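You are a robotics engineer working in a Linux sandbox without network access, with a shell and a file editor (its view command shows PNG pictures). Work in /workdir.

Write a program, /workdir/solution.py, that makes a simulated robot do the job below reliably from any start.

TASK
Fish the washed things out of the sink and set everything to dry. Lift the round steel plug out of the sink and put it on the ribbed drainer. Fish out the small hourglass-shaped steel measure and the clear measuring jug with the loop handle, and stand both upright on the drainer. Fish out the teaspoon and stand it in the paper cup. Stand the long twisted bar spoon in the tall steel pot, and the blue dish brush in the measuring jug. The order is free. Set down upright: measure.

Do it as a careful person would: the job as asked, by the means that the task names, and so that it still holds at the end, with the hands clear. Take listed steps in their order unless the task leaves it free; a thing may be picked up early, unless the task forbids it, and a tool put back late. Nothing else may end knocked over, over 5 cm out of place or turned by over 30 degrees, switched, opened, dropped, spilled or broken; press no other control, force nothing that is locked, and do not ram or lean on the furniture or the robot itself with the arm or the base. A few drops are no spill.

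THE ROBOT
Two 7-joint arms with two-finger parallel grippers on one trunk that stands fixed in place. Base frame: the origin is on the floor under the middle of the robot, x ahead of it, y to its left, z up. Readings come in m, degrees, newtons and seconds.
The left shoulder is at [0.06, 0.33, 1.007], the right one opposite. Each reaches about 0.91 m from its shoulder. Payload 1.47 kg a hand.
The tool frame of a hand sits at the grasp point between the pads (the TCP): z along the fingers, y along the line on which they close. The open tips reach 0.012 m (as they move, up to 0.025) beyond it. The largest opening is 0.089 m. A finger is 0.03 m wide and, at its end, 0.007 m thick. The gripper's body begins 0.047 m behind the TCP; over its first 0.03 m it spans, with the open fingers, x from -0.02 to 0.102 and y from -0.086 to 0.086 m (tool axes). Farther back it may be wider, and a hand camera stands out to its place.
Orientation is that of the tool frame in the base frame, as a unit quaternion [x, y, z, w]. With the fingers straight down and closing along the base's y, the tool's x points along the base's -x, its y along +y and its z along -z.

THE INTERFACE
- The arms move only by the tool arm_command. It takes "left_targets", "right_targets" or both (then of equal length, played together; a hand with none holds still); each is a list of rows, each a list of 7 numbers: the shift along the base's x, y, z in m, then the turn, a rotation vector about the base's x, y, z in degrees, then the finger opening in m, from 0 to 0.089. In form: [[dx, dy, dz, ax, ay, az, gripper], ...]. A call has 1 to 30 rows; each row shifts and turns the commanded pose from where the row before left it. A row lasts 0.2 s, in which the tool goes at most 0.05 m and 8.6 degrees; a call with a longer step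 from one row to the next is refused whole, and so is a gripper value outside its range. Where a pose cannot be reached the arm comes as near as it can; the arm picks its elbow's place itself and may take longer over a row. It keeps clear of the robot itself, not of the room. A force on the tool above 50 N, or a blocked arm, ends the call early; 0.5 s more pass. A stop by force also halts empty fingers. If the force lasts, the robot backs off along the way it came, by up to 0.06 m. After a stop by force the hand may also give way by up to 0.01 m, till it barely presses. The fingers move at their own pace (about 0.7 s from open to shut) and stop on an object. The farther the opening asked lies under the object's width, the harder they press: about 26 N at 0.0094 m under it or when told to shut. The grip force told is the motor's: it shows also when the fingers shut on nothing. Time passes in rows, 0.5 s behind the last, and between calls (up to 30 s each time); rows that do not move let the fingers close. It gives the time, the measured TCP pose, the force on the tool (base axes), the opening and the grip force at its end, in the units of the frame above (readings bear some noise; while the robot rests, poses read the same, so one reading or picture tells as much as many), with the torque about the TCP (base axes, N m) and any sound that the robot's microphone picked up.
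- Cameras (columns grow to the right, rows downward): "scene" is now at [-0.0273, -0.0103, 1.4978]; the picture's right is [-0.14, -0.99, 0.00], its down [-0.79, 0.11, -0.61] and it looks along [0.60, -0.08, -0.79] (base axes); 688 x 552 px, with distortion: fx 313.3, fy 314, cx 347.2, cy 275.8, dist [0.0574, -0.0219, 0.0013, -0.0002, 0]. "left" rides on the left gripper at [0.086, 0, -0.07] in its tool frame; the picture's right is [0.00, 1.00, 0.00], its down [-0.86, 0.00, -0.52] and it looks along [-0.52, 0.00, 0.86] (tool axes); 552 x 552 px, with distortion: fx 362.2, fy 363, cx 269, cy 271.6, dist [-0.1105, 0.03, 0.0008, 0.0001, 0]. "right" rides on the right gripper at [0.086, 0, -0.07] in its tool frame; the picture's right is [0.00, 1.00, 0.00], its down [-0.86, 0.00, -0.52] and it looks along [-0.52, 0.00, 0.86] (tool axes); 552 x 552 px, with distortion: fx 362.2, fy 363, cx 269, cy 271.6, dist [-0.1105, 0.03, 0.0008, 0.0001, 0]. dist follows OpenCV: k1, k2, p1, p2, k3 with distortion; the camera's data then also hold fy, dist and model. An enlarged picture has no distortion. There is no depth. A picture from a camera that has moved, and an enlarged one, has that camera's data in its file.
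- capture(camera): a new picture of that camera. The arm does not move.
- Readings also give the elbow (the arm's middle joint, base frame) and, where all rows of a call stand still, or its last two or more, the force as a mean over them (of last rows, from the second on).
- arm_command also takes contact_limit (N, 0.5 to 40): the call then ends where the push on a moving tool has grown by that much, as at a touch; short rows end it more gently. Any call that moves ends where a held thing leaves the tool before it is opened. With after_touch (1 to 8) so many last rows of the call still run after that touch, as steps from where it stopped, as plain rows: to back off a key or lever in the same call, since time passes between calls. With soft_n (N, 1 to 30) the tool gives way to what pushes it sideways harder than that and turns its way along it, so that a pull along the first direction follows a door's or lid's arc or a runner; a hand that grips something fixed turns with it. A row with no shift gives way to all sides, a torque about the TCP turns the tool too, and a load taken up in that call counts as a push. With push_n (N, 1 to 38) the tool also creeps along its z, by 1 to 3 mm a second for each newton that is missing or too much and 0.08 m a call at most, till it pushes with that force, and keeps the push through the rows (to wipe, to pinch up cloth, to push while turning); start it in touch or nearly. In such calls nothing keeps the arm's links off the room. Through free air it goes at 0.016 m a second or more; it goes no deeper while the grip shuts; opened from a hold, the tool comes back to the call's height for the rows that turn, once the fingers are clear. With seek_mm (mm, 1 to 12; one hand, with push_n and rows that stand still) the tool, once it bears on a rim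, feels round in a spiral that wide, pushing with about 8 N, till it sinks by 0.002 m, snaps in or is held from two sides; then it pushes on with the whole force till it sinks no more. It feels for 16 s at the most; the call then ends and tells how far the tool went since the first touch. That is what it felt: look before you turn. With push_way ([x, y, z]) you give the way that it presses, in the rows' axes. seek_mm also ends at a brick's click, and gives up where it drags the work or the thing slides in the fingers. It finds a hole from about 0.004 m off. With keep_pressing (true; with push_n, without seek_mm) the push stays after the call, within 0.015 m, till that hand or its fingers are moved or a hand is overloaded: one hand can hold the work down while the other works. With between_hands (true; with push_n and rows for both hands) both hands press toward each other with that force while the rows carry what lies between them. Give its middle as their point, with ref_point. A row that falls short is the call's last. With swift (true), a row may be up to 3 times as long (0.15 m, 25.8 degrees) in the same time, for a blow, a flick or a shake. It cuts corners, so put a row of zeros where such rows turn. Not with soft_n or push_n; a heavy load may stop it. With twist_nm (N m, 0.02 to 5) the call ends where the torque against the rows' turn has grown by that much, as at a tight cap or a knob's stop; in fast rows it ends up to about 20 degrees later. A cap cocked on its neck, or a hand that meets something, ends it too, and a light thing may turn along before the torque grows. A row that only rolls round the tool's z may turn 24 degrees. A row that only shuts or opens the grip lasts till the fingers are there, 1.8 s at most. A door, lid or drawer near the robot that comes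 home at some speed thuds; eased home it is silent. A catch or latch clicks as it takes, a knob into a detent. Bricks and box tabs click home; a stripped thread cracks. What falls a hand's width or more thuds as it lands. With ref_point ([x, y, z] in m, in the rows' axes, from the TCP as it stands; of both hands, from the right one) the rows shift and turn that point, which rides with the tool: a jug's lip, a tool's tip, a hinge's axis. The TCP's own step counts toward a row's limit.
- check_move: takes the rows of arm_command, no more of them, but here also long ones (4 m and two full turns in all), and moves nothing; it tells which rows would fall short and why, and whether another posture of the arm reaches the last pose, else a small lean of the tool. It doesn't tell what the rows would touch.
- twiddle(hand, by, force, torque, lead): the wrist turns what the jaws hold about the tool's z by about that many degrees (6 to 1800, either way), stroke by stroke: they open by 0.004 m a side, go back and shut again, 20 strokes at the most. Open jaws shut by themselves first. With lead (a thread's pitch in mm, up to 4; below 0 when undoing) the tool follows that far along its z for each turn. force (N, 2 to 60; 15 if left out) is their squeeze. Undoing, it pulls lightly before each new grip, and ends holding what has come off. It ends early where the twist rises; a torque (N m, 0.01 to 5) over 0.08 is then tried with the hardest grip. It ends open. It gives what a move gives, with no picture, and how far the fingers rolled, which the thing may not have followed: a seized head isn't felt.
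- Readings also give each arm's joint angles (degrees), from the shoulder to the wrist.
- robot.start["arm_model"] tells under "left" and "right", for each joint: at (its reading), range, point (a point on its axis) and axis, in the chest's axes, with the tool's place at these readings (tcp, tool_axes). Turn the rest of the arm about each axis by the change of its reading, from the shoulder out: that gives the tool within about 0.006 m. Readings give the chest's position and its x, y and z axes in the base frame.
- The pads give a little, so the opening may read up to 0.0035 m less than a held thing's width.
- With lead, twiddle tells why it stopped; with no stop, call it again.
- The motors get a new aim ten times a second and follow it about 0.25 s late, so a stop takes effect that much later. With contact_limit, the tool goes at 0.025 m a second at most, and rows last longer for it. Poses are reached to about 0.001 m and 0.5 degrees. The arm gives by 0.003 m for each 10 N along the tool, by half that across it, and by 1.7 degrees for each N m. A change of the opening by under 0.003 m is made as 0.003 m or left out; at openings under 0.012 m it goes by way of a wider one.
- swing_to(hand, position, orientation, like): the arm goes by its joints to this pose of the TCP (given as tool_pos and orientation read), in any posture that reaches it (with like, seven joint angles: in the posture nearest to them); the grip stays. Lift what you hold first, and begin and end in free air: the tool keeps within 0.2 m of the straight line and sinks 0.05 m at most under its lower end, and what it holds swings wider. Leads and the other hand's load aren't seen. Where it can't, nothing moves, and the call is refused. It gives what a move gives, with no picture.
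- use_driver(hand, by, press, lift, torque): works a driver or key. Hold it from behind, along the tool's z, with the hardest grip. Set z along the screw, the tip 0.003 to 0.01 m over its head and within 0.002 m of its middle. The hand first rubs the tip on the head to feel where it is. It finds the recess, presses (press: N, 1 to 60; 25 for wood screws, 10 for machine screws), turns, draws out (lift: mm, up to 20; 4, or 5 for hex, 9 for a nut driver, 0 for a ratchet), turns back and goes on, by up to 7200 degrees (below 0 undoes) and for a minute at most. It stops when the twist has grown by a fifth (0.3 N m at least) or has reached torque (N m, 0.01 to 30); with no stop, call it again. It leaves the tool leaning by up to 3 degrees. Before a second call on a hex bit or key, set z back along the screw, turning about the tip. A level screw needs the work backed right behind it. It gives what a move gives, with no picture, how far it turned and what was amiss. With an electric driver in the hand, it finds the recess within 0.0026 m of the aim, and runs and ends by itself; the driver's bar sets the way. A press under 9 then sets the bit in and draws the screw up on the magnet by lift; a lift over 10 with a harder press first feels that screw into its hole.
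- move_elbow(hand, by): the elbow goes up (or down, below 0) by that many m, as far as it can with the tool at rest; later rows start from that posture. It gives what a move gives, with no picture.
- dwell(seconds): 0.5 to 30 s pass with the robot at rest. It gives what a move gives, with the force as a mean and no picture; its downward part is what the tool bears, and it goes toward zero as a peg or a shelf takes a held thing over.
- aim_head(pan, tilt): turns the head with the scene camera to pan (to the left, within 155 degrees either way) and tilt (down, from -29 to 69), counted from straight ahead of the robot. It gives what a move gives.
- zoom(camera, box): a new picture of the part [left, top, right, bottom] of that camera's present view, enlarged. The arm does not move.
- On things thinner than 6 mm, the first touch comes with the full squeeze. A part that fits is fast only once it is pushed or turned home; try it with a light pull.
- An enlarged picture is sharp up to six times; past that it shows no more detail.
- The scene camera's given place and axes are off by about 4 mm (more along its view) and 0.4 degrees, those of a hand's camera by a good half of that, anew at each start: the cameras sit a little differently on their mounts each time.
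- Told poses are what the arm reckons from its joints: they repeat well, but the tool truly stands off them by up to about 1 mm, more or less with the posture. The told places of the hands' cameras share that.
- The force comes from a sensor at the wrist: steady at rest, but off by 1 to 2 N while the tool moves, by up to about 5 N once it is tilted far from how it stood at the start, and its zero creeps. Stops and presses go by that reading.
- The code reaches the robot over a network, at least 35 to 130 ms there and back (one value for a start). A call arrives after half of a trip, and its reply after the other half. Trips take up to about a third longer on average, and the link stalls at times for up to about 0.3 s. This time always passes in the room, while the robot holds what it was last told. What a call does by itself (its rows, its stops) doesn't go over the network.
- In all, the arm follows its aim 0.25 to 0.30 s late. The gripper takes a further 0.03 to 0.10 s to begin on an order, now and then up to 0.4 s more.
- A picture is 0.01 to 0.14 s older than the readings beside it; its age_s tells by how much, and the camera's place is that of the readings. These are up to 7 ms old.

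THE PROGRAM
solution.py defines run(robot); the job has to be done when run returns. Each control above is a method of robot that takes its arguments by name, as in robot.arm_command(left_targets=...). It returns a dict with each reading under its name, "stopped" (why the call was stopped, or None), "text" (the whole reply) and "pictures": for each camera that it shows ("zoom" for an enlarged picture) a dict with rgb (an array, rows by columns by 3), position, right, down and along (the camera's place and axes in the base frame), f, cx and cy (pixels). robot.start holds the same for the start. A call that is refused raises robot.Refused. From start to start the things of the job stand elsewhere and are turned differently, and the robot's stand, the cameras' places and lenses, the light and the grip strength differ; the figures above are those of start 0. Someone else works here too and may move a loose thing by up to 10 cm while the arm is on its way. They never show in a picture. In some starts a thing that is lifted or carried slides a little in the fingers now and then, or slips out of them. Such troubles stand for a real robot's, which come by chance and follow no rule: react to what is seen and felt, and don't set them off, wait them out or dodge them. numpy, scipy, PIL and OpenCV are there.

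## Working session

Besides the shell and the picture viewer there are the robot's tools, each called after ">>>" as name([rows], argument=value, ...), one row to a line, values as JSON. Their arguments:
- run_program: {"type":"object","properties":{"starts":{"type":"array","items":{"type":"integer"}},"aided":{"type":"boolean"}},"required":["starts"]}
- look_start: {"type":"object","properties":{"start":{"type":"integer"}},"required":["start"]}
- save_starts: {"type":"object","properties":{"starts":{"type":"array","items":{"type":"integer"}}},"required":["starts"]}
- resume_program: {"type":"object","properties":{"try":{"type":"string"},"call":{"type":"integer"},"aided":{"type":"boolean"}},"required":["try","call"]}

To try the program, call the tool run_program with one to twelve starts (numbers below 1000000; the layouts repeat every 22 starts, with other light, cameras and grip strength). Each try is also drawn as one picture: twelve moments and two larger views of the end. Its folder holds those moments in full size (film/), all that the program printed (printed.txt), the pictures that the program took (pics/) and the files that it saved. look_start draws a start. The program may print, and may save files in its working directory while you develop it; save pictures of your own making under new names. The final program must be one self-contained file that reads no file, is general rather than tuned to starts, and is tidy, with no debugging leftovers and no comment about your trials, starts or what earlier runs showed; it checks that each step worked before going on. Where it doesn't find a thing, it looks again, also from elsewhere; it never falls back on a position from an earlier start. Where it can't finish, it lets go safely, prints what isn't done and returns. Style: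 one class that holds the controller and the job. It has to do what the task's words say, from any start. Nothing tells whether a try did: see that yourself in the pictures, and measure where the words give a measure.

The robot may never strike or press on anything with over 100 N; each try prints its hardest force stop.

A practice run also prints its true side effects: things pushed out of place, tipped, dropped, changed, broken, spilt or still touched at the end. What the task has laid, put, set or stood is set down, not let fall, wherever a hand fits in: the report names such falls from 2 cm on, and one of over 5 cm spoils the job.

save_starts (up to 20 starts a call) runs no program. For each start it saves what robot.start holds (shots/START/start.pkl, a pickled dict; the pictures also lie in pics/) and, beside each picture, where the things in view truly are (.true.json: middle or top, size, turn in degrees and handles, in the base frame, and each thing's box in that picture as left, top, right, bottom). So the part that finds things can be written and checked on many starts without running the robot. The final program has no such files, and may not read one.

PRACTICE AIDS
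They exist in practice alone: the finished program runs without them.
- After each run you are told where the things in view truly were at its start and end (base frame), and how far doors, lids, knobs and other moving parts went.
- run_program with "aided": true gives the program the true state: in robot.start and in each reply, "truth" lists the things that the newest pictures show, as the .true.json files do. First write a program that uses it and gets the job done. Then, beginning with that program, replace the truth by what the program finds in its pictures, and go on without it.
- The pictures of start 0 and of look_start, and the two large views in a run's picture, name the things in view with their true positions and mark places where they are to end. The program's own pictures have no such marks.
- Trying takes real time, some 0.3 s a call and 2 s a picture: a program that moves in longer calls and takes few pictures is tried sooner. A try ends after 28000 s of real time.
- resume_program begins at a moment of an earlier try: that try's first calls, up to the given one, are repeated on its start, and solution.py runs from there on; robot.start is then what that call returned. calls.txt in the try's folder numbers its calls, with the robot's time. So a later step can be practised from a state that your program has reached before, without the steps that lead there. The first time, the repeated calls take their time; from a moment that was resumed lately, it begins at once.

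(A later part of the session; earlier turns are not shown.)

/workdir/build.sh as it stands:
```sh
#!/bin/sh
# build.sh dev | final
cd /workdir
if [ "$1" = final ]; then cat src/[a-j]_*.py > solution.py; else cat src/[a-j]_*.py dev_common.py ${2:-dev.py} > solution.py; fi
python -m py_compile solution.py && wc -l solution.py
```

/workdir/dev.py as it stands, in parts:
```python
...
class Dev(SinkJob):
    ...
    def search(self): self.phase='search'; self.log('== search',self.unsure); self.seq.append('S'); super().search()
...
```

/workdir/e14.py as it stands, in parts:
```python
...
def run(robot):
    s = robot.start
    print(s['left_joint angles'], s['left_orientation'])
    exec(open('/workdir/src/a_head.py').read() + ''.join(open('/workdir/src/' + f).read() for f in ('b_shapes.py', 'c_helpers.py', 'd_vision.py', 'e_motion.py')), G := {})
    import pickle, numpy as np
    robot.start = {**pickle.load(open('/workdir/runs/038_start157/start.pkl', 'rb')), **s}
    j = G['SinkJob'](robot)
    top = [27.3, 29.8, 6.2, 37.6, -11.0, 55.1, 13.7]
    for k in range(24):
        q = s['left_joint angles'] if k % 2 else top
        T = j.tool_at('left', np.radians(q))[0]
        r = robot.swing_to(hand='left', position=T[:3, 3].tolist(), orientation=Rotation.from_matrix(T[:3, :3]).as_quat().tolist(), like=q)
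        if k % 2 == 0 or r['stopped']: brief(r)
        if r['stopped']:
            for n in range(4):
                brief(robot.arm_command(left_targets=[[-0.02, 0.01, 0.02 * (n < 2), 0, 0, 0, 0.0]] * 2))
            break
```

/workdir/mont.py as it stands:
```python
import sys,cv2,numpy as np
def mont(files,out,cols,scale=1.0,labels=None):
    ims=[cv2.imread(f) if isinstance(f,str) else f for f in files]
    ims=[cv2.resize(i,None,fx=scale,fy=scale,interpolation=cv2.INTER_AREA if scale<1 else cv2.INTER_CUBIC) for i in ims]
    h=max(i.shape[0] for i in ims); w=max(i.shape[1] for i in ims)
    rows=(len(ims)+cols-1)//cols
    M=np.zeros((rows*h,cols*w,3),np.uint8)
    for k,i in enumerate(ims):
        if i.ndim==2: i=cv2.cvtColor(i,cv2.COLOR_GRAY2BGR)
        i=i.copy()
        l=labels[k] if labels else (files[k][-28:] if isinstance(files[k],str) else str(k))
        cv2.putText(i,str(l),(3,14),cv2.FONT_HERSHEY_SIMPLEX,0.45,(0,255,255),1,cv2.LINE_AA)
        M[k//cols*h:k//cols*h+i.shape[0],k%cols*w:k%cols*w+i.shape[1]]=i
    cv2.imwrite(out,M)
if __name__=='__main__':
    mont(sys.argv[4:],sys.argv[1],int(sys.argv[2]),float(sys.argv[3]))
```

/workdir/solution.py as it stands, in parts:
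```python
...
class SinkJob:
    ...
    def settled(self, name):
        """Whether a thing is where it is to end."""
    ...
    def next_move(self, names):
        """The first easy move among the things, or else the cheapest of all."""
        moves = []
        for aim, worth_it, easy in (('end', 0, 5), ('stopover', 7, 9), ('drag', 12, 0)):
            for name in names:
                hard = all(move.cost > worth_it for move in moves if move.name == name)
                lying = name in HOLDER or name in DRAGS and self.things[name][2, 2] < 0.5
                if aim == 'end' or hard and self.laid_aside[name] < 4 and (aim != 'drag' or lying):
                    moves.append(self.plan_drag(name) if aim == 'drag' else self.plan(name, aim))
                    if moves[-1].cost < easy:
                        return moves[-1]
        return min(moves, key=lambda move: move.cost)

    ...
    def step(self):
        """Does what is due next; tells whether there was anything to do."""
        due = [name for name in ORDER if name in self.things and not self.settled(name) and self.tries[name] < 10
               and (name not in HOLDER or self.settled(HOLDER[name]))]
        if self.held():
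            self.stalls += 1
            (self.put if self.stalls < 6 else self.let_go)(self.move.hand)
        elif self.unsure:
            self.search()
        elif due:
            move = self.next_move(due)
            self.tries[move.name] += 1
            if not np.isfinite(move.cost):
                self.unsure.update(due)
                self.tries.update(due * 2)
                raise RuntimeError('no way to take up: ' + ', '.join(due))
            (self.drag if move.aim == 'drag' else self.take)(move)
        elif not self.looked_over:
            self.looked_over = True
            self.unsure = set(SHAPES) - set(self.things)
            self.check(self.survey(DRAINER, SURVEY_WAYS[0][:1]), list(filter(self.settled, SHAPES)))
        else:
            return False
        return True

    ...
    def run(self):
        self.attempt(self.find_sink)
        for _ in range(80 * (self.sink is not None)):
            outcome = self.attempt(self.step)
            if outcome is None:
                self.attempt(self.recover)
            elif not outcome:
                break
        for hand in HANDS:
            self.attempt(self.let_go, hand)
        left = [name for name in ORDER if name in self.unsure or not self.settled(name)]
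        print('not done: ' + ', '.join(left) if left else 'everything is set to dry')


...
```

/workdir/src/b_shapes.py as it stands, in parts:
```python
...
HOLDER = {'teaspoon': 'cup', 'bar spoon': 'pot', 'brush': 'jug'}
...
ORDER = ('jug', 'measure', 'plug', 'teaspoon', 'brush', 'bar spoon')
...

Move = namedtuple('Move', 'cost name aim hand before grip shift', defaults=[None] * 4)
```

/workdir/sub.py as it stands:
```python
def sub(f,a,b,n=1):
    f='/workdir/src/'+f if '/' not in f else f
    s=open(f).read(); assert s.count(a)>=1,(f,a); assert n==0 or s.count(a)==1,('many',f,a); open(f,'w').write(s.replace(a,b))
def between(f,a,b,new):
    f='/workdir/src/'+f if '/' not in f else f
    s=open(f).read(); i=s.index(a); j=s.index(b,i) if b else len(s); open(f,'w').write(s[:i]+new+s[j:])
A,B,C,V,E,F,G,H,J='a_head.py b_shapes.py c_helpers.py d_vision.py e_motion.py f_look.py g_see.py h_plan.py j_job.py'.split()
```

View /workdir/v/end043.png

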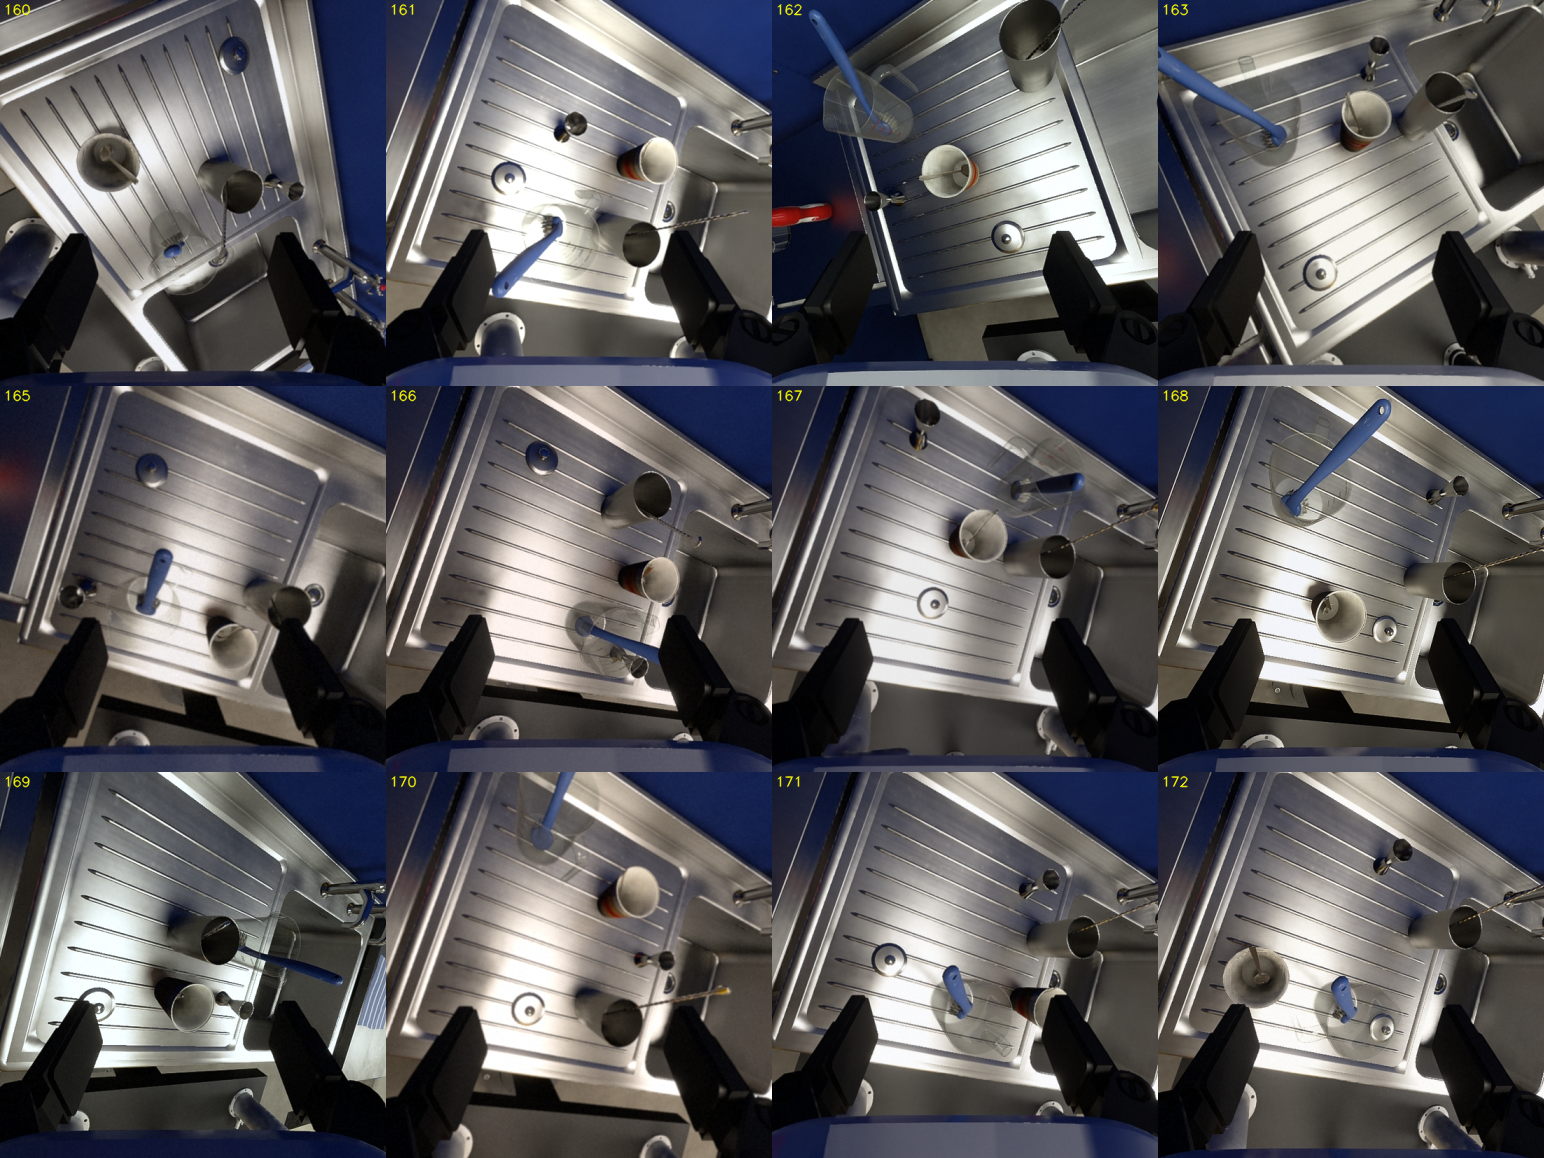

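```bash
cd /workdir && cat calls.py | head -20; for s in 167; do awk '{printf "%s:%s:%s ", $1,$2,substr($4,1,3)}' runs/043_start$s/calls.txt | fold -w 200; done; echo; grep -n dwell runs/043_start{165,167,171}/calls.txt; ls runs/043_start167/pics | grep png | tr '\n' ' '
```

```text
import sys,glob,json,os,numpy as np
r=sys.argv[1]; a,b=(float(sys.argv[2]),float(sys.argv[3])) if len(sys.argv)>2 else (0,1e9)
P=sorted(glob.glob(r+'/pics/*_zoom.json'),key=lambda f:int(os.path.basename(f).split('_')[0])); k=0; out=[]
for l in open(r+'/calls.txt'):
    w=l.split(); t=float(w[1]); s=f"{w[0]}:{t:.0f}{ {'swing_to':'sw','arm_command':'ac','zoom':'Z'}.get(w[3],w[3]) }"
    if w[3]=='zoom':
        j=json.load(open(P[k])); s+=os.path.basename(P[k]).split('_')[0]+('(head)' if j['position'][2]>1.48 and abs(j['position'][0])<0.1 else str(np.round(j['position'],2).tolist()).replace(' ','')); k+=1
    if a<=t<=b: out.append(s)
print(' '.join(out))
1:3.5:swi 2:7.0:swi 3:8.2:aim 4:8.2:zoo 5:8.6:zoo 6:10.4:swi 7:10.5:zoo 8:13.2:swi 9:13.2:zoo 10:15.2:swi 11:15.3:zoo 12:16.8:swi 13:16.9:zoo 14:18.4:swi 15:18.5:zoo 16:31.4:swi 17:32.8:arm 18:34.6:sw
i 19:36.3:swi 20:37.3:swi 21:37.4:zoo 22:37.5:zoo 23:39.3:arm 24:39.4:zoo 25:39.5:zoo 26:41.9:arm 27:43.3:arm 28:44.7:arm 29:46.1:arm 30:58.8:swi 31:59.9:swi 32:61.4:swi 33:62.9:swi 34:64.5:swi 35:65.
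5:swi 36:65.5:zoo 37:65.6:zoo 38:66.9:arm 39:69.3:arm 40:70.3:arm 41:72.1:arm 42:73.3:arm 43:75.5:arm 44:75.5:zoo 45:75.6:zoo 46:78.3:swi 47:80.6:swi 48:81.8:arm 49:84.5:swi 50:86.2:swi 51:88.3:swi 52
:88.4:zoo 53:88.5:zoo 54:91.5:arm 55:91.6:zoo 56:91.7:zoo 57:93.8:arm 58:95.2:arm 59:96.6:arm 60:98.0:arm 61:102.0:swi 62:104.2:swi 63:105.8:swi 64:105.9:zoo 65:106.0:zoo 66:107.2:arm 67:109.8:arm 68:
110.9:arm 69:113.2:arm 70:114.4:arm 71:116.6:arm 72:116.7:zoo 73:116.8:zoo 74:120.0:swi 75:122.2:arm 76:124.1:swi 77:125.6:swi 78:126.8:swi 79:127.7:swi 80:127.8:zoo 81:127.8:zoo 82:130.6:arm 83:130.6
:zoo 84:130.7:zoo 85:132.9:arm 86:134.2:arm 87:135.7:arm 88:137.1:arm 89:141.2:swi 90:143.5:swi 91:145.1:swi 92:147.2:swi 93:149.3:swi 94:151.0:swi 95:151.0:zoo 96:151.1:zoo 97:152.8:arm 98:155.3:arm 
99:156.3:arm 100:158.6:arm 101:159.8:arm 102:162.0:arm 103:162.0:zoo 104:162.1:zoo 105:164.4:swi 106:166.7:swi 107:168.1:swi 108:169.3:arm 109:171.4:swi 110:171.5:zoo 111:171.6:zoo 112:173.4:arm 113:1
73.5:zoo 114:173.6:zoo 115:175.9:arm 116:177.1:arm 117:178.5:arm 118:180.1:arm 119:182.5:swi 120:184.4:swi 121:185.9:swi 122:185.9:zoo 123:186.0:zoo 124:188.3:swi 125:190.0:swi 126:190.1:zoo 127:190.2
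:zoo 128:191.6:arm 129:197.8:arm 130:199.7:arm 131:203.0:arm 132:204.2:arm 133:206.2:arm 134:206.2:zoo 135:206.3:zoo 136:208.2:arm 137:210.1:swi 138:212.0:swi 139:213.8:swi 140:215.6:swi 141:215.7:zoo
 142:215.8:zoo 143:217.7:arm 144:217.7:zoo 145:217.8:zoo 146:219.7:arm 147:221.8:arm 148:223.2:arm 149:224.8:arm 150:226.2:arm 151:227.8:swi 152:228.8:swi 153:228.9:zoo 154:229.0:zoo 155:231.6:arm 156
:236.0:swi 157:236.1:zoo 158:238.1:swi 159:240.1:swi 160:242.1:swi 161:243.8:swi 162:244.6:swi 163:244.7:zoo 164:244.7:zoo 165:249.4:swi 166:249.4:zoo 167:251.6:swi 168:253.6:swi 169:255.8:swi 170:257
.1:arm 171:262.8:arm 172:264.6:arm 173:267.9:arm 174:269.1:arm 175:271.5:arm 176:271.5:zoo 177:271.6:zoo 178:283.2:swi 179:284.6:swi 180:286.0:arm 181:288.0:swi 182:289.3:swi 183:289.3:zoo 184:289.4:z
oo 185:291.2:dwe 186:292.0:arm 187:294.0:arm 188:295.5:swi 189:297.7:swi 190:297.8:zoo 191:300.3:arm 192:301.6:swi 193:302.9:swi 194:303.0:zoo 195:304.6:swi 196:304.7:zoo 197:306.6:swi 198:306.6:zoo 1
99:308.9:arm 200:310.4:swi 201:310.4:zoo 202:312.1:swi 203:312.2:zoo 204:325.4:swi 205:326.8:arm 206:328.6:swi 207:330.0:swi 208:330.1:zoo 209:330.2:zoo 210:331.7:arm 211:331.8:zoo 212:331.9:zoo 213:3
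33.8:arm 214:335.8:arm 215:337.2:arm 216:338.6:arm 217:340.0:arm 218:349.1:swi 219:351.0:swi 220:351.1:zoo 221:351.2:zoo 222:352.1:arm 223:354.6:arm 224:355.6:arm 225:358.2:arm 226:359.6:arm 227:361.9
:arm 228:362.0:zoo 229:362.1:zoo 230:363.8:arm 231:368.5:swi 232:370.9:swi 233:372.0:swi 234:373.7:swi 235:373.8:zoo 236:373.9:zoo 237:376.3:arm 238:376.3:zoo 239:376.4:zoo 240:378.5:arm 241:380.8:arm
 242:382.2:arm 243:383.6:arm 244:385.0:arm 245:391.3:swi 246:392.9:dwe 247:393.6:arm 248:394.9:arm 249:397.8:swi 250:398.8:swi 251:401.2:swi 252:402.5:swi 253:404.0:swi 254:404.0:zoo 255:406.6:arm 256
:408.3:swi 257:408.4:zoo 258:410.8:swi 259:410.9:zoo 260:412.8:swi 261:412.8:zoo 262:415.2:swi 263:415.2:zoo 264:417.0:swi 265:417.0:zoo 266:422.8:swi 267:425.0:arm 268:429.1:swi 269:430.7:swi 270:432
.3:swi 271:434.4:swi 272:434.5:zoo 273:434.6:zoo 274:436.9:arm 275:437.0:zoo 276:437.1:zoo 277:438.9:dwe 278:441.8:arm 279:443.2:arm 280:445.1:swi 281:447.1:swi 282:448.6:swi 283:451.1:swi 284:451.2:z
oo 285:453.5:arm 286:455.4:swi 287:455.5:zoo 288:457.1:swi 289:457.2:zoo 290:459.1:swi 291:459.1:zoo 292:460.7:swi 293:460.8:zoo 294:462.5:swi 295:462.6:zoo 296:469.6:swi 297:471.0:arm 298:476.1:swi 2
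99:477.6:swi 300:479.5:swi 301:481.8:swi 302:481.9:zoo 303:481.9:zoo 304:483.6:arm 305:483.6:zoo 306:483.7:zoo 307:487.0:arm 308:489.5:arm 309:491.1:arm 310:492.5:arm 311:494.0:arm 312:495.5:dwe 313:4
96.3:arm 314:497.9:arm 315:500.3:swi 316:502.2:swi 317:504.6:swi 318:504.6:zoo 319:506.4:arm 320:508.3:swi 321:508.4:zoo 322:510.0:swi 323:510.1:zoo 324:512.7:swi 325:512.8:zoo 326:514.4:swi 327:514.4
:zoo 328:516.8:swi 329:516.8:zoo 330:523.5:swi 331:525.1:arm 332:531.5:swi 333:532.9:swi 334:535.3:swi 335:536.5:swi 336:536.6:zoo 337:536.6:zoo 338:538.2:arm 339:538.2:zoo 340:538.3:zoo 341:540.1:dwe
 342:542.9:arm 343:544.5:arm 344:548.3:swi 345:549.8:swi 346:551.0:swi 347:553.3:swi 348:553.4:zoo 349:554.9:arm 350:556.7:swi 351:556.7:zoo 352:558.4:swi 353:558.4:zoo 354:560.3:swi 355:560.4:zoo 356
:561.9:swi 357:562.0:zoo 358:564.4:swi 359:564.4:zoo 360:570.8:swi 361:572.2:arm 362:576.8:swi 363:578.2:swi 364:579.5:swi 365:581.3:swi 366:582.9:swi 367:583.0:zoo 368:583.1:zoo 369:584.6:arm 370:584
.7:zoo 371:584.7:zoo 372:588.1:arm 373:590.2:arm 374:591.6:arm 375:593.0:arm 376:594.6:arm 377:596.2:dwe 378:597.0:arm 379:598.2:arm 380:602.2:swi 381:604.5:swi 382:605.9:swi 383:607.4:swi 384:607.4:z
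oo 385:609.2:arm 386:610.5:swi 387:611.8:swi 388:611.8:zoo 389:613.4:swi 390:613.5:zoo 391:615.4:swi 392:615.5:zoo 393:617.0:swi 394:617.1:zoo 395:618.7:swi 396:618.7:zoo 397:625.1:swi 398:626.5:arm 3
99:628.6:swi 400:630.1:swi 401:632.1:swi 402:632.1:zoo 403:632.2:zoo 404:633.8:arm 405:633.8:zoo 406:633.9:zoo 407:635.7:dwe 408:638.5:arm 409:639.9:arm 410:642.7:swi 411:643.9:swi 412:645.3:swi 413:6
45.3:zoo 414:646.9:arm 415:648.8:swi 416:648.9:zoo 417:651.3:swi 418:651.3:zoo 419:653.2:swi 420:653.3:zoo 421:654.9:swi 422:654.9:zoo 423:656.5:swi 424:656.6:zoo 425:663.6:swi 426:665.8:arm 427:669.1
:swi 428:671.2:swi 429:672.5:swi 430:673.4:swi 431:673.5:zoo 432:673.5:zoo 433:675.1:arm 434:675.1:zoo 435:675.2:zoo 436:677.2:arm 437:679.6:arm 438:681.0:arm 439:682.4:arm 440:683.8:arm 441:689.0:swi
 442:690.9:swi 443:692.6:swi 444:694.0:swi 445:695.0:swi 446:697.0:swi 447:699.8:swi 448:701.2:swi 449:701.2:zoo 450:701.3:zoo 451:703.6:arm 452:708.7:arm 453:710.3:arm 454:712.7:arm 455:713.9:arm 456
:716.3:arm 457:716.4:zoo 458:716.4:zoo 459:718.4:dwe 460:719.2:arm 461:721.2:arm 462:723.2:swi 463:725.1:swi 464:725.2:zoo 465:727.0:arm 466:728.7:swi 467:728.8:zoo 468:730.4:swi 469:730.5:zoo 470:732
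.4:swi 471:732.5:zoo 472:734.1:swi 473:734.1:zoo 474:735.7:swi 475:735.8:zoo 476:742.7:swi 477:742.8:zoo 478:745.1:swi 479:745.2:zoo 480:748.5:swi 
runs/043_start165/calls.txt:249:249 403.5 s dwell
runs/043_start167/calls.txt:185:185 291.2 s dwell
runs/043_start167/calls.txt:246:246 392.9 s dwell
runs/043_start167/calls.txt:277:277 438.9 s dwell
runs/043_start167/calls.txt:312:312 495.5 s dwell
runs/043_start167/calls.txt:341:341 540.1 s dwell
runs/043_start167/calls.txt:377:377 596.2 s dwell
runs/043_start167/calls.txt:407:407 635.7 s dwell
runs/043_start167/calls.txt:459:459 718.4 s dwell
runs/043_start171/calls.txt:27:27 47.0 s dwell
runs/043_start171/calls.txt:200:200 336.8 s dwell
runs/043_start171/calls.txt:263:263 445.2 s dwell
000_left.png 000_right.png 000_scene.png 005_zoom.png 006_zoom.png 008_zoom.png 011_zoom.png 013_zoom.png 015_zoom.png 018_zoom.png 026_zoom.png 027_zoom.png 029_zoom.png 030_zoom.png 044_zoom.png 045_zoom.png 054_zoom.png 055_zoom.png 064_zoom.png 065_zoom.png 068_zoom.png 069_zoom.png 079_zoom.png 080_zoom.png 089_zoom.png 090_zoom.png 098_zoom.png 099_zoom.png 101_zoom.png 103_zoom.png 116_zoom.png 117_zoom.png 125_zoom.png 126_zoom.png 133_zoom.png 134_zoom.png 136_zoom.png 137_zoom.png 146_zoom.png 147_zoom.png 151_zoom.png 152_zoom.png 160_zoom.png 161_zoom.png 168_zoom.png 169_zoom.png 171_zoom.png 172_zoom.png 181_zoom.png 182_zoom.png 186_zoom.png 192_zoom.png 193_zoom.png 196_zoom.png 207_zoom.png 208_zoom.png 215_zoom.png 216_zoom.png 222_zoom.png 227_zoom.png 229_zoom.png 231_zoom.png 234_zoom.png 236_zoom.png 242_zoom.png 243_zoom.png 245_zoom.png 246_zoom.png 255_zoom.png 256_zoom.png 263_zoom.png 264_zoom.png 271_zoom.png 272_zoom.png 274_zoom.png 275_zoom.png 291_zoom.png 294_zoom.png 296_zoom.png 299_zoom.png 301_zoom.png 303_zoom.png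 310_zoom.png 312_zoom.png 314_zoom.png 315_zoom.png 323_zoom.png 326_zoom.png 328_zoom.png 331_zoom.png 333_zoom.png 335_zoom.png 342_zoom.png 343_zoom.png 346_zoom.png 347_zoom.png 359_zoom.png 362_zoom.png 365_zoom.png 367_zoom.png 369_zoom.png 371_zoom.png 378_zoom.png 379_zoom.png 382_zoom.png 383_zoom.png 391_zoom.png 394_zoom.png 396_zoom.png 398_zoom.png 400_zoom.png 402_zoom.png 411_zoom.png 412_zoom.png 414_zoom.png 415_zoom.png 429_zoom.png 433_zoom.png 435_zoom.png 437_zoom.png 439_zoom.png 441_zoom.png 447_zoom.png 448_zoom.png 450_zoom.png 451_zoom.png 459_zoom.png 462_zoom.png 464_zoom.png 466_zoom.png 468_zoom.png 470_zoom.png 478_zoom.png 479_zoom.png 481_zoom.png 482_zoom.png 496_zoom.png 497_zoom.png 505_zoom.png 506_zoom.png 512_zoom.png 515_zoom.png 517_zoom.png 519_zoom.png 521_zoom.png 523_zoom.png 525_zoom.png 527_zoom.png 
```

```bash
cd /workdir && python - <<'EOF'
from mont import mont
d='runs/043_start167/pics/'
N=[207,245,274,312,314,342,346,378,382,411,414,447,450,478,481,505]
mont([d+f'{n:03d}_zoom.png' for n in N],'v/t167.png',4,0.72,[str(n) for n in N])
EOF
```

```text
(no output)
```

View /workdir/v/t167.png

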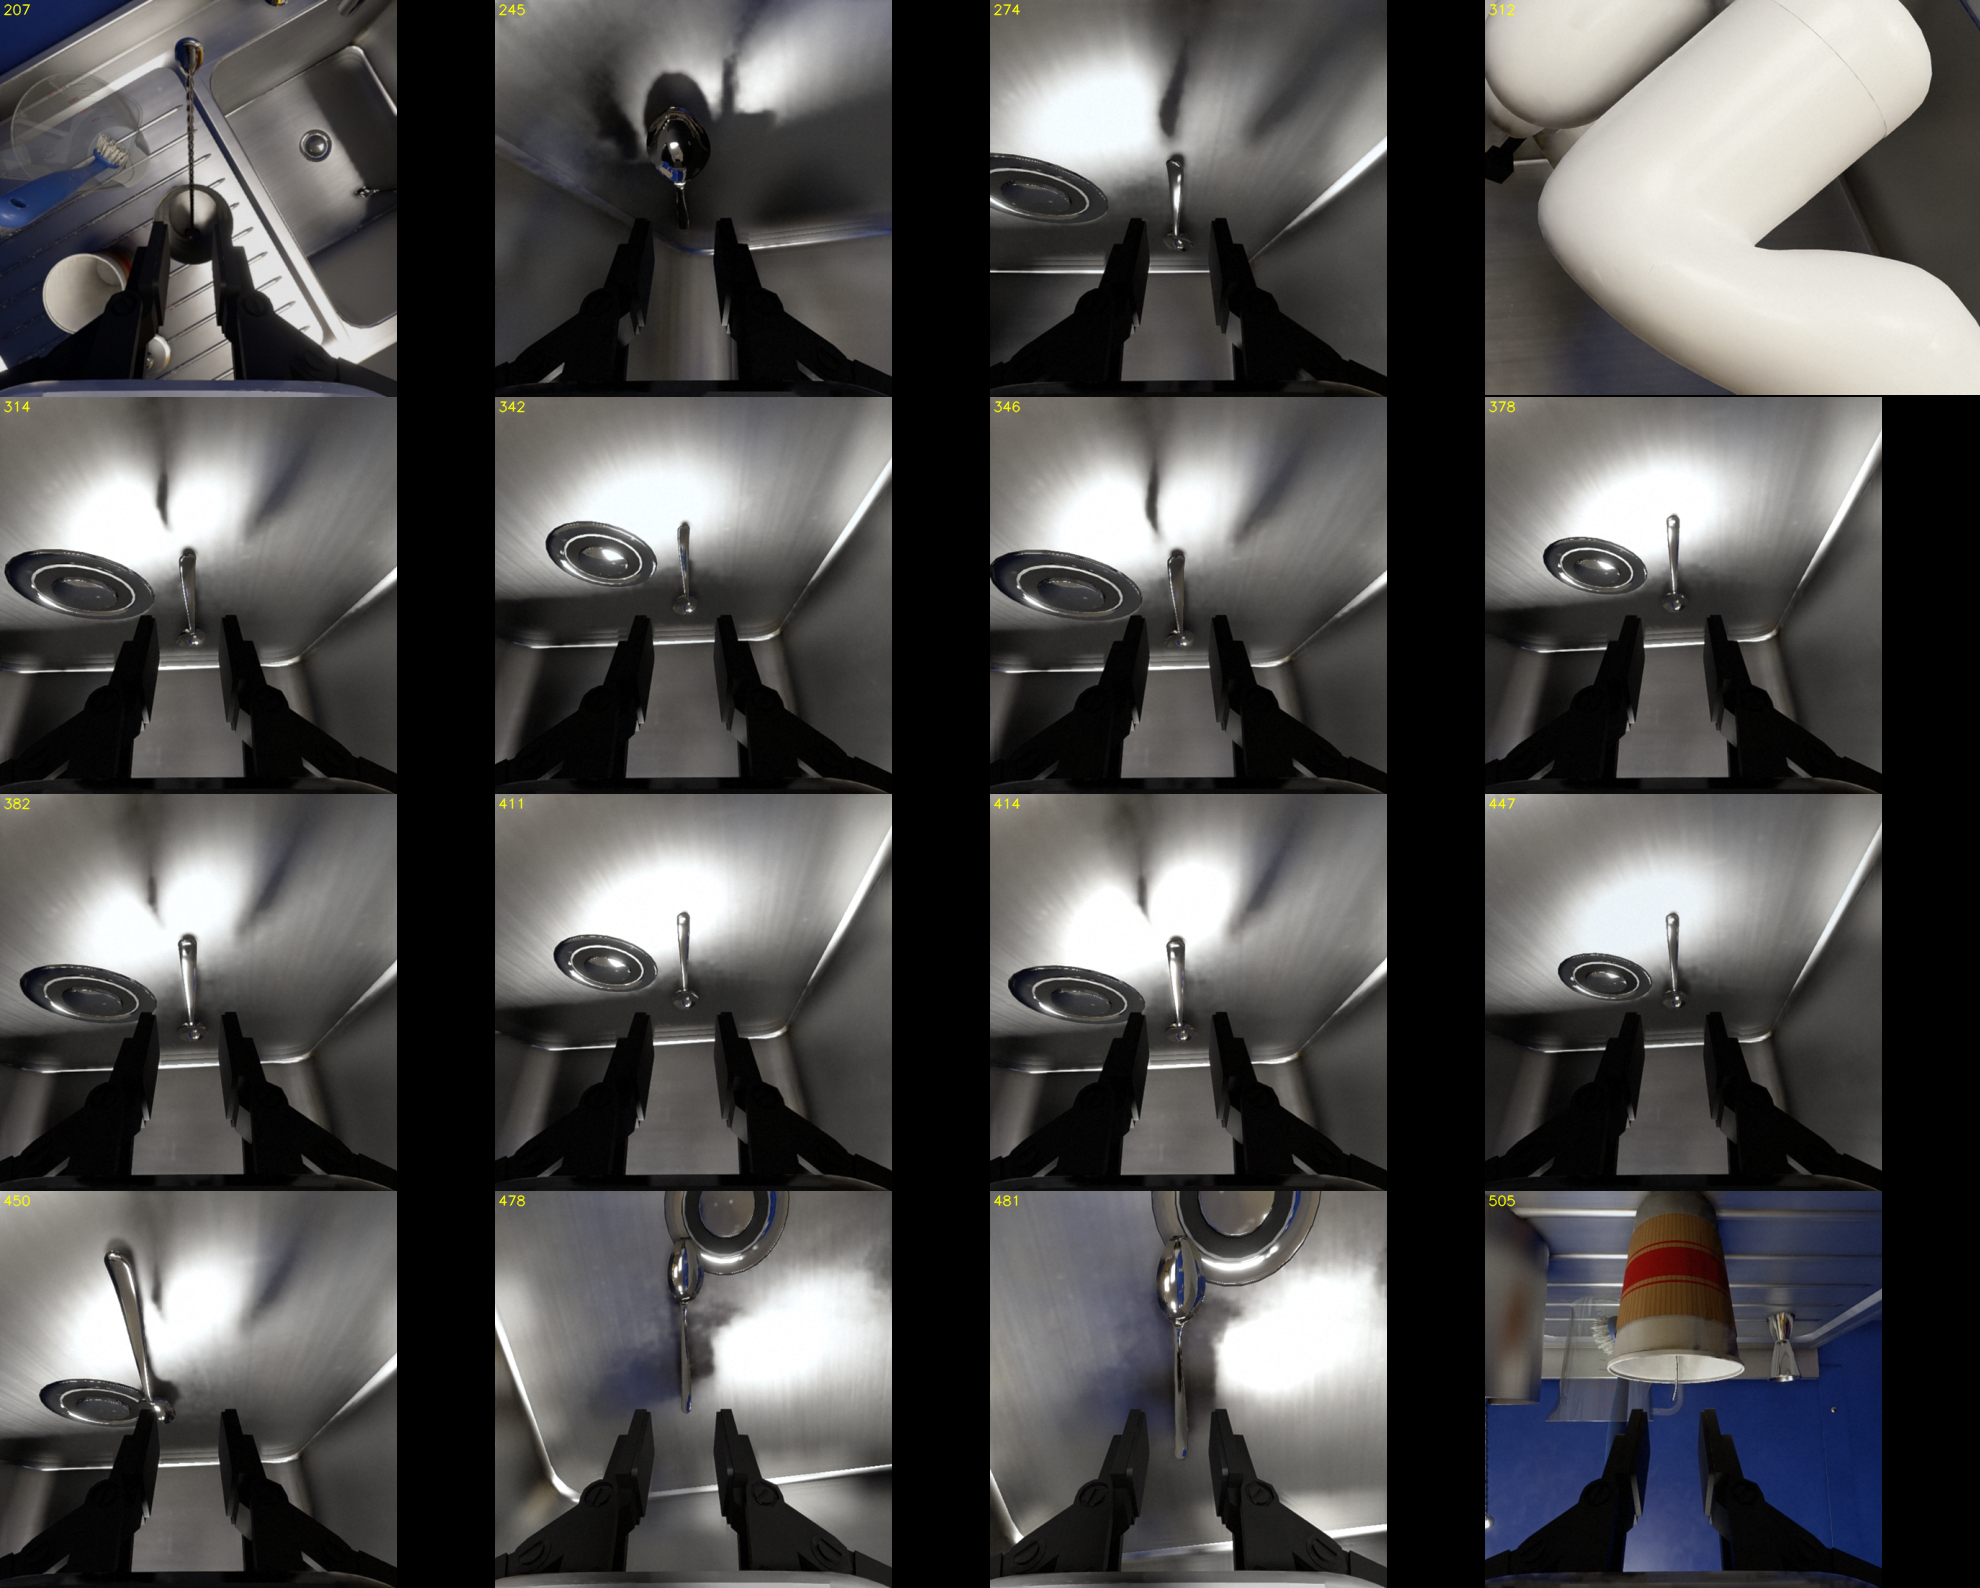

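```bash
cd /workdir && python - <<'EOF'
import glob,re,collections
rows=[]
for f in sorted(glob.glob('runs/0[23]*_start*/log.txt')):
    run=f.split('/')[1]
    if int(run[:3])<21: continue
    L=open(f).read().splitlines()
    cur=None
    for l in L:
        m=re.search(r'== plan (.+?) (end|stopover|drag) (\w+)',l)
        if m: cur=dict(run=run,name=m[1],aim=m[2],hand=m[3],tilt=None,w=None,out='ok',t=l.split()[0]); rows.append(cur)
        if cur is None: continue
        m=re.search(r'reached \[(.*?)\] tool tilt (\d+)',l)
        if m: cur['tilt']=int(m[2]); cur['d']=m[1]
        m=re.search(r'width (.+?) ([\d.]+) ([\d.-]+)',l)
        if m and cur['w'] is None: cur['w']=float(m[2])
        if 'setback' in l and cur['out']=='ok':
            cur['out']=('slip '+re.search(r'setback (\w+)',l)[1]+' '+(re.search(r'row \d+',l) or [''])[0]) if 'left the tool' in l or 'no longer' in l else 'miss' if 'missed' in l else 'other' if cur['w'] is None else 'ok'
R=[r for r in rows if r['w'] is not None]
c=collections.Counter((r['name'],r['out'].split()[0]) for r in R)
for k in sorted(c): print(k,c[k])
for r in R:
    if r['out']!='ok': print(r)
c=collections.Counter((r['aim'],r['tilt']//5*5,r['out'].split()[0]) for r in R if r['name']=='teaspoon')
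for k in sorted(c): print(k,c[k])
EOF
```

```text
('bar spoon', 'ok') 58
('bar spoon', 'slip') 2
('brush', 'ok') 60
('brush', 'slip') 4
('jug', 'ok') 69
('measure', 'ok') 58
('plug', 'miss') 2
('plug', 'ok') 63
('plug', 'slip') 1
('teaspoon', 'ok') 98
('teaspoon', 'slip') 10
{'run': '021_start75', 'name': 'plug', 'aim': 'end', 'hand': 'right', 'tilt': 0, 'w': 0.0, 'out': 'miss', 't': '126.4', 'd': ' 0.9  0.4 -0.2'}
{'run': '021_start79', 'name': 'teaspoon', 'aim': 'stopover', 'hand': 'right', 'tilt': 30, 'w': 0.0063, 'out': 'slip reach row 6', 't': '231.5', 'd': ' 0.3 -0.3  0.2'}
{'run': '021_start82', 'name': 'teaspoon', 'aim': 'stopover', 'hand': 'right', 'tilt': 15, 'w': 0.0072, 'out': 'slip put ', 't': '307.1', 'd': ' 0.8 -0.3  0.3'}
{'run': '021_start82', 'name': 'teaspoon', 'aim': 'end', 'hand': 'right', 'tilt': 15, 'w': 0.0084, 'out': 'slip put ', 't': '480.0', 'd': '-0.7 -0.   0.5'}
{'run': '021_start88', 'name': 'teaspoon', 'aim': 'end', 'hand': 'right', 'tilt': 30, 'w': 0.0083, 'out': 'slip reach row 6', 't': '322.1', 'd': ' 0.4 -0.4 -0.6'}
{'run': '028_start105', 'name': 'teaspoon', 'aim': 'end', 'hand': 'right', 'tilt': 30, 'w': 0.0084, 'out': 'slip reach row 4', 't': '463.2', 'd': ' 0.1 -0.1  0.4'}
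{'run': '028_start108', 'name': 'teaspoon', 'aim': 'end', 'hand': 'right', 'tilt': 30, 'w': 0.0084, 'out': 'slip put ', 't': '365.9', 'd': '-0.2  0.6  0.3'}
{'run': '028_start111', 'name': 'teaspoon', 'aim': 'end', 'hand': 'right', 'tilt': 30, 'w': 0.0084, 'out': 'slip put ', 't': '311.1', 'd': '0.2 0.5 0.2'}
{'run': '029_start117', 'name': 'teaspoon', 'aim': 'end', 'hand': 'right', 'tilt': 30, 'w': 0.0089, 'out': 'slip reach row 4', 't': '74.0', 'd': '0.2 0.4 0.5'}
{'run': '030_start125', 'name': 'brush', 'aim': 'end', 'hand': 'left', 'tilt': 42, 'w': 0.0248, 'out': 'slip put ', 't': '152.4', 'd': '-0.3  0.1  0.4'}
{'run': '030_start125', 'name': 'brush', 'aim': 'end', 'hand': 'left', 'tilt': 31, 'w': 0.0252, 'out': 'slip reach row 4', 't': '198.1', 'd': ' 1.   0.5 -0.4'}
{'run': '030_start125', 'name': 'bar spoon', 'aim': 'end', 'hand': 'left', 'tilt': 42, 'w': 0.0041, 'out': 'slip reach row 4', 't': '246.6', 'd': '0.5 0.2 0.4'}
{'run': '030_start127', 'name': 'teaspoon', 'aim': 'end', 'hand': 'right', 'tilt': 30, 'w': 0.0084, 'out': 'slip put ', 't': '423.5', 'd': '-0.4  0.2  0.6'}
{'run': '030_start127', 'name': 'teaspoon', 'aim': 'stopover', 'hand': 'right', 'tilt': 18, 'w': 0.0064, 'out': 'slip put ', 't': '463.3', 'd': '-0.2 -0.   1.7'}
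{'run': '030_start129', 'name': 'plug', 'aim': 'end', 'hand': 'left', 'tilt': 30, 'w': 0.0, 'out': 'miss', 't': '162.2', 'd': '-0.5 -1.   0.7'}
{'run': '030_start130', 'name': 'brush', 'aim': 'end', 'hand': 'left', 'tilt': 15, 'w': 0.0252, 'out': 'slip reach row 4', 't': '170.2', 'd': ' 0.5 -0.2  0.6'}
{'run': '038_start149', 'name': 'bar spoon', 'aim': 'end', 'hand': 'left', 'tilt': 30, 'w': 0.004, 'out': 'slip reach row 4', 't': '213.6', 'd': ' 0.7 -0.9  0.1'}
{'run': '038_start151', 'name': 'brush', 'aim': 'end', 'hand': 'left', 'tilt': 10, 'w': 0.0252, 'out': 'slip put ', 't': '152.0', 'd': '-0.8 -0.5 -0.8'}
{'run': '038_start157', 'name': 'plug', 'aim': 'end', 'hand': 'left', 'tilt': 15, 'w': 0.0209, 'out': 'slip put ', 't': '172.8', 'd': '-1.2 -0.9 -0.8'}
('end', 15, 'ok') 11
('end', 15, 'slip') 1
('end', 30, 'ok') 48
('end', 30, 'slip') 6
('stopover', 0, 'ok') 17
('stopover', 5, 'ok') 1
('stopover', 10, 'ok') 3
('stopover', 15, 'ok') 9
('stopover', 15, 'slip') 2
('stopover', 30, 'ok') 9
('stopover', 30, 'slip') 1
```

```bash
cd /workdir && python - <<'EOF'
from sub import *
sub(A,"""Move = namedtuple""","""# How often a thing is reached for or laid aside, and how many steps are taken in all, before giving up.
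MOST_TRIES, MOST_STOPOVERS, MOST_STEPS = 16, 6, 120

Move = namedtuple""") if 'Move = namedtuple' in open('src/a_head.py').read() else sub(B,"""Move = namedtuple""","""# How often a thing is reached for or laid aside, and how many steps are taken in all, before giving up.
MOST_TRIES, MOST_STOPOVERS, MOST_STEPS = 16, 6, 120

Move = namedtuple""") if 'Move = namedtuple' in open('src/b_shapes.py').read() else sub(C,"""Move = namedtuple""","""# How often a thing is reached for or laid aside, and how many steps are taken in all, before giving up.
MOST_TRIES, MOST_STOPOVERS, MOST_STEPS = 16, 6, 120

Move = namedtuple""")
sub(J,"""        due = [name for name in ORDER if name in self.things and not self.settled(name) and self.tries[name] < 10
               and (name not in HOLDER or self.settled(HOLDER[name]))]""","""        due = [name for name in ORDER if name in self.things and not self.settled(name)
               and self.tries[name] < MOST_TRIES and (name not in HOLDER or self.settled(HOLDER[name]))]""")
sub(J,"range(80 * (self.sink is not None))","range(0 if self.sink is None else MOST_STEPS)")
sub(H,"self.laid_aside[name] < 4 and","self.laid_aside[name] < MOST_STOPOVERS and")
EOF
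./build.sh final; diff old/final_v4.py solution.py; awk 'length>120' solution.py | wc -l; python -m pyflakes solution.py 2>&1 | head; grep -n "^class \|open(\|pickle\|truth\|import " solution.py; grep -n "#" solution.py | cut -c1-150
```

```text
1698 solution.py
106a107,109
> # How often a thing is reached for or laid aside, and how many steps are taken in all, before giving up.
> MOST_TRIES, MOST_STOPOVERS, MOST_STEPS = 16, 6, 120
> 
1471c1474
<                 if aim == 'end' or hard and self.laid_aside[name] < 4 and (aim != 'drag' or lying):
---
>                 if aim == 'end' or hard and self.laid_aside[name] < MOST_STOPOVERS and (aim != 'drag' or lying):
1638,1639c1641,1642
<         due = [name for name in ORDER if name in self.things and not self.settled(name) and self.tries[name] < 10
<                and (name not in HOLDER or self.settled(HOLDER[name]))]
---
>         due = [name for name in ORDER if name in self.things and not self.settled(name)
>                and self.tries[name] < MOST_TRIES and (name not in HOLDER or self.settled(HOLDER[name]))]
1682c1685
<         for _ in range(80 * (self.sink is not None)):
---
>         for _ in range(0 if self.sink is None else MOST_STEPS):
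0
python3.13: No module named pyflakes
7:from collections import Counter, namedtuple
8:from contextlib import contextmanager
9:from itertools import product
10:from types import SimpleNamespace
12:import cv2
13:import numpy as np
14:from scipy.spatial.transform import Rotation
540:class SinkJob:
22:# The sink unit, in its own frame: the origin lies under the middle of the drainer.
34:# Balls that cover the right arm with all joints at zero: link, place from the shoulder, radius.
49:# Balls that cover the gripper's body and its camera, in the tool frame: place, radius.
60:LEAST_BEND = np.radians(39)  # The elbow is straight at a reading of 23 degrees.
62:# The things as cut cones (two ends, two radii). Each stands or lies on z = 0; x points to its bowl, head or handle.
81:# How a thing may lie after a fall: turns about z, x and y in degrees, and the height of its origin.
89:# Where along its x a long thing may be gripped.
91:# How wide a thing is where it is gripped, and how wide the fingers open for it.
95:# Where a finger tip bears on a lying thing to drag it: a point of the thing, and the height above that.
100:# Scores from which a thing counts as found in each round of a search, or as showing where it is expected.
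102:# How far (m) a thing may shift and turn in the fingers.
104:# How far the hands' cameras lean off the vertical in each round of a search.
107:# How often a thing is reached for or laid aside, and how many steps are taken in all, before giving up.
293:# What each thing shows in a picture, part by part.
329:# The support that a thing in plain sight usually gets.
559:    # ---------------------------------------------------------------- readings
584:    # -------------------------------------------------------------- kinematics
660:    # --------------------------------------------------------------- clearance
749:    # ------------------------------------------------------------------ motion
862:    # ----------------------------------------------------------------- looking
1149:    # ---------------------------------------------------------------- planning
1203:        # The teaspoon's handle lies so low at its end that only fingers pointing towards the bowl get a firm hold.
1480:    # ---------------------------------------------------------------- handling
1514:        if name in SPOONS and (self.tool(hand) - goal)[2, 3] > 0.0018:  # One finger stands on something beside it.
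1545:        if name == 'teaspoon' and self.width(hand) < 0.005:  # It has rolled onto its edge and shows too little.
1552:        if score < SHOWN and name == 'jug':  # Hanging by its rim, it can swing far.
1618:    # ----------------------------------------------------------------- the job
```

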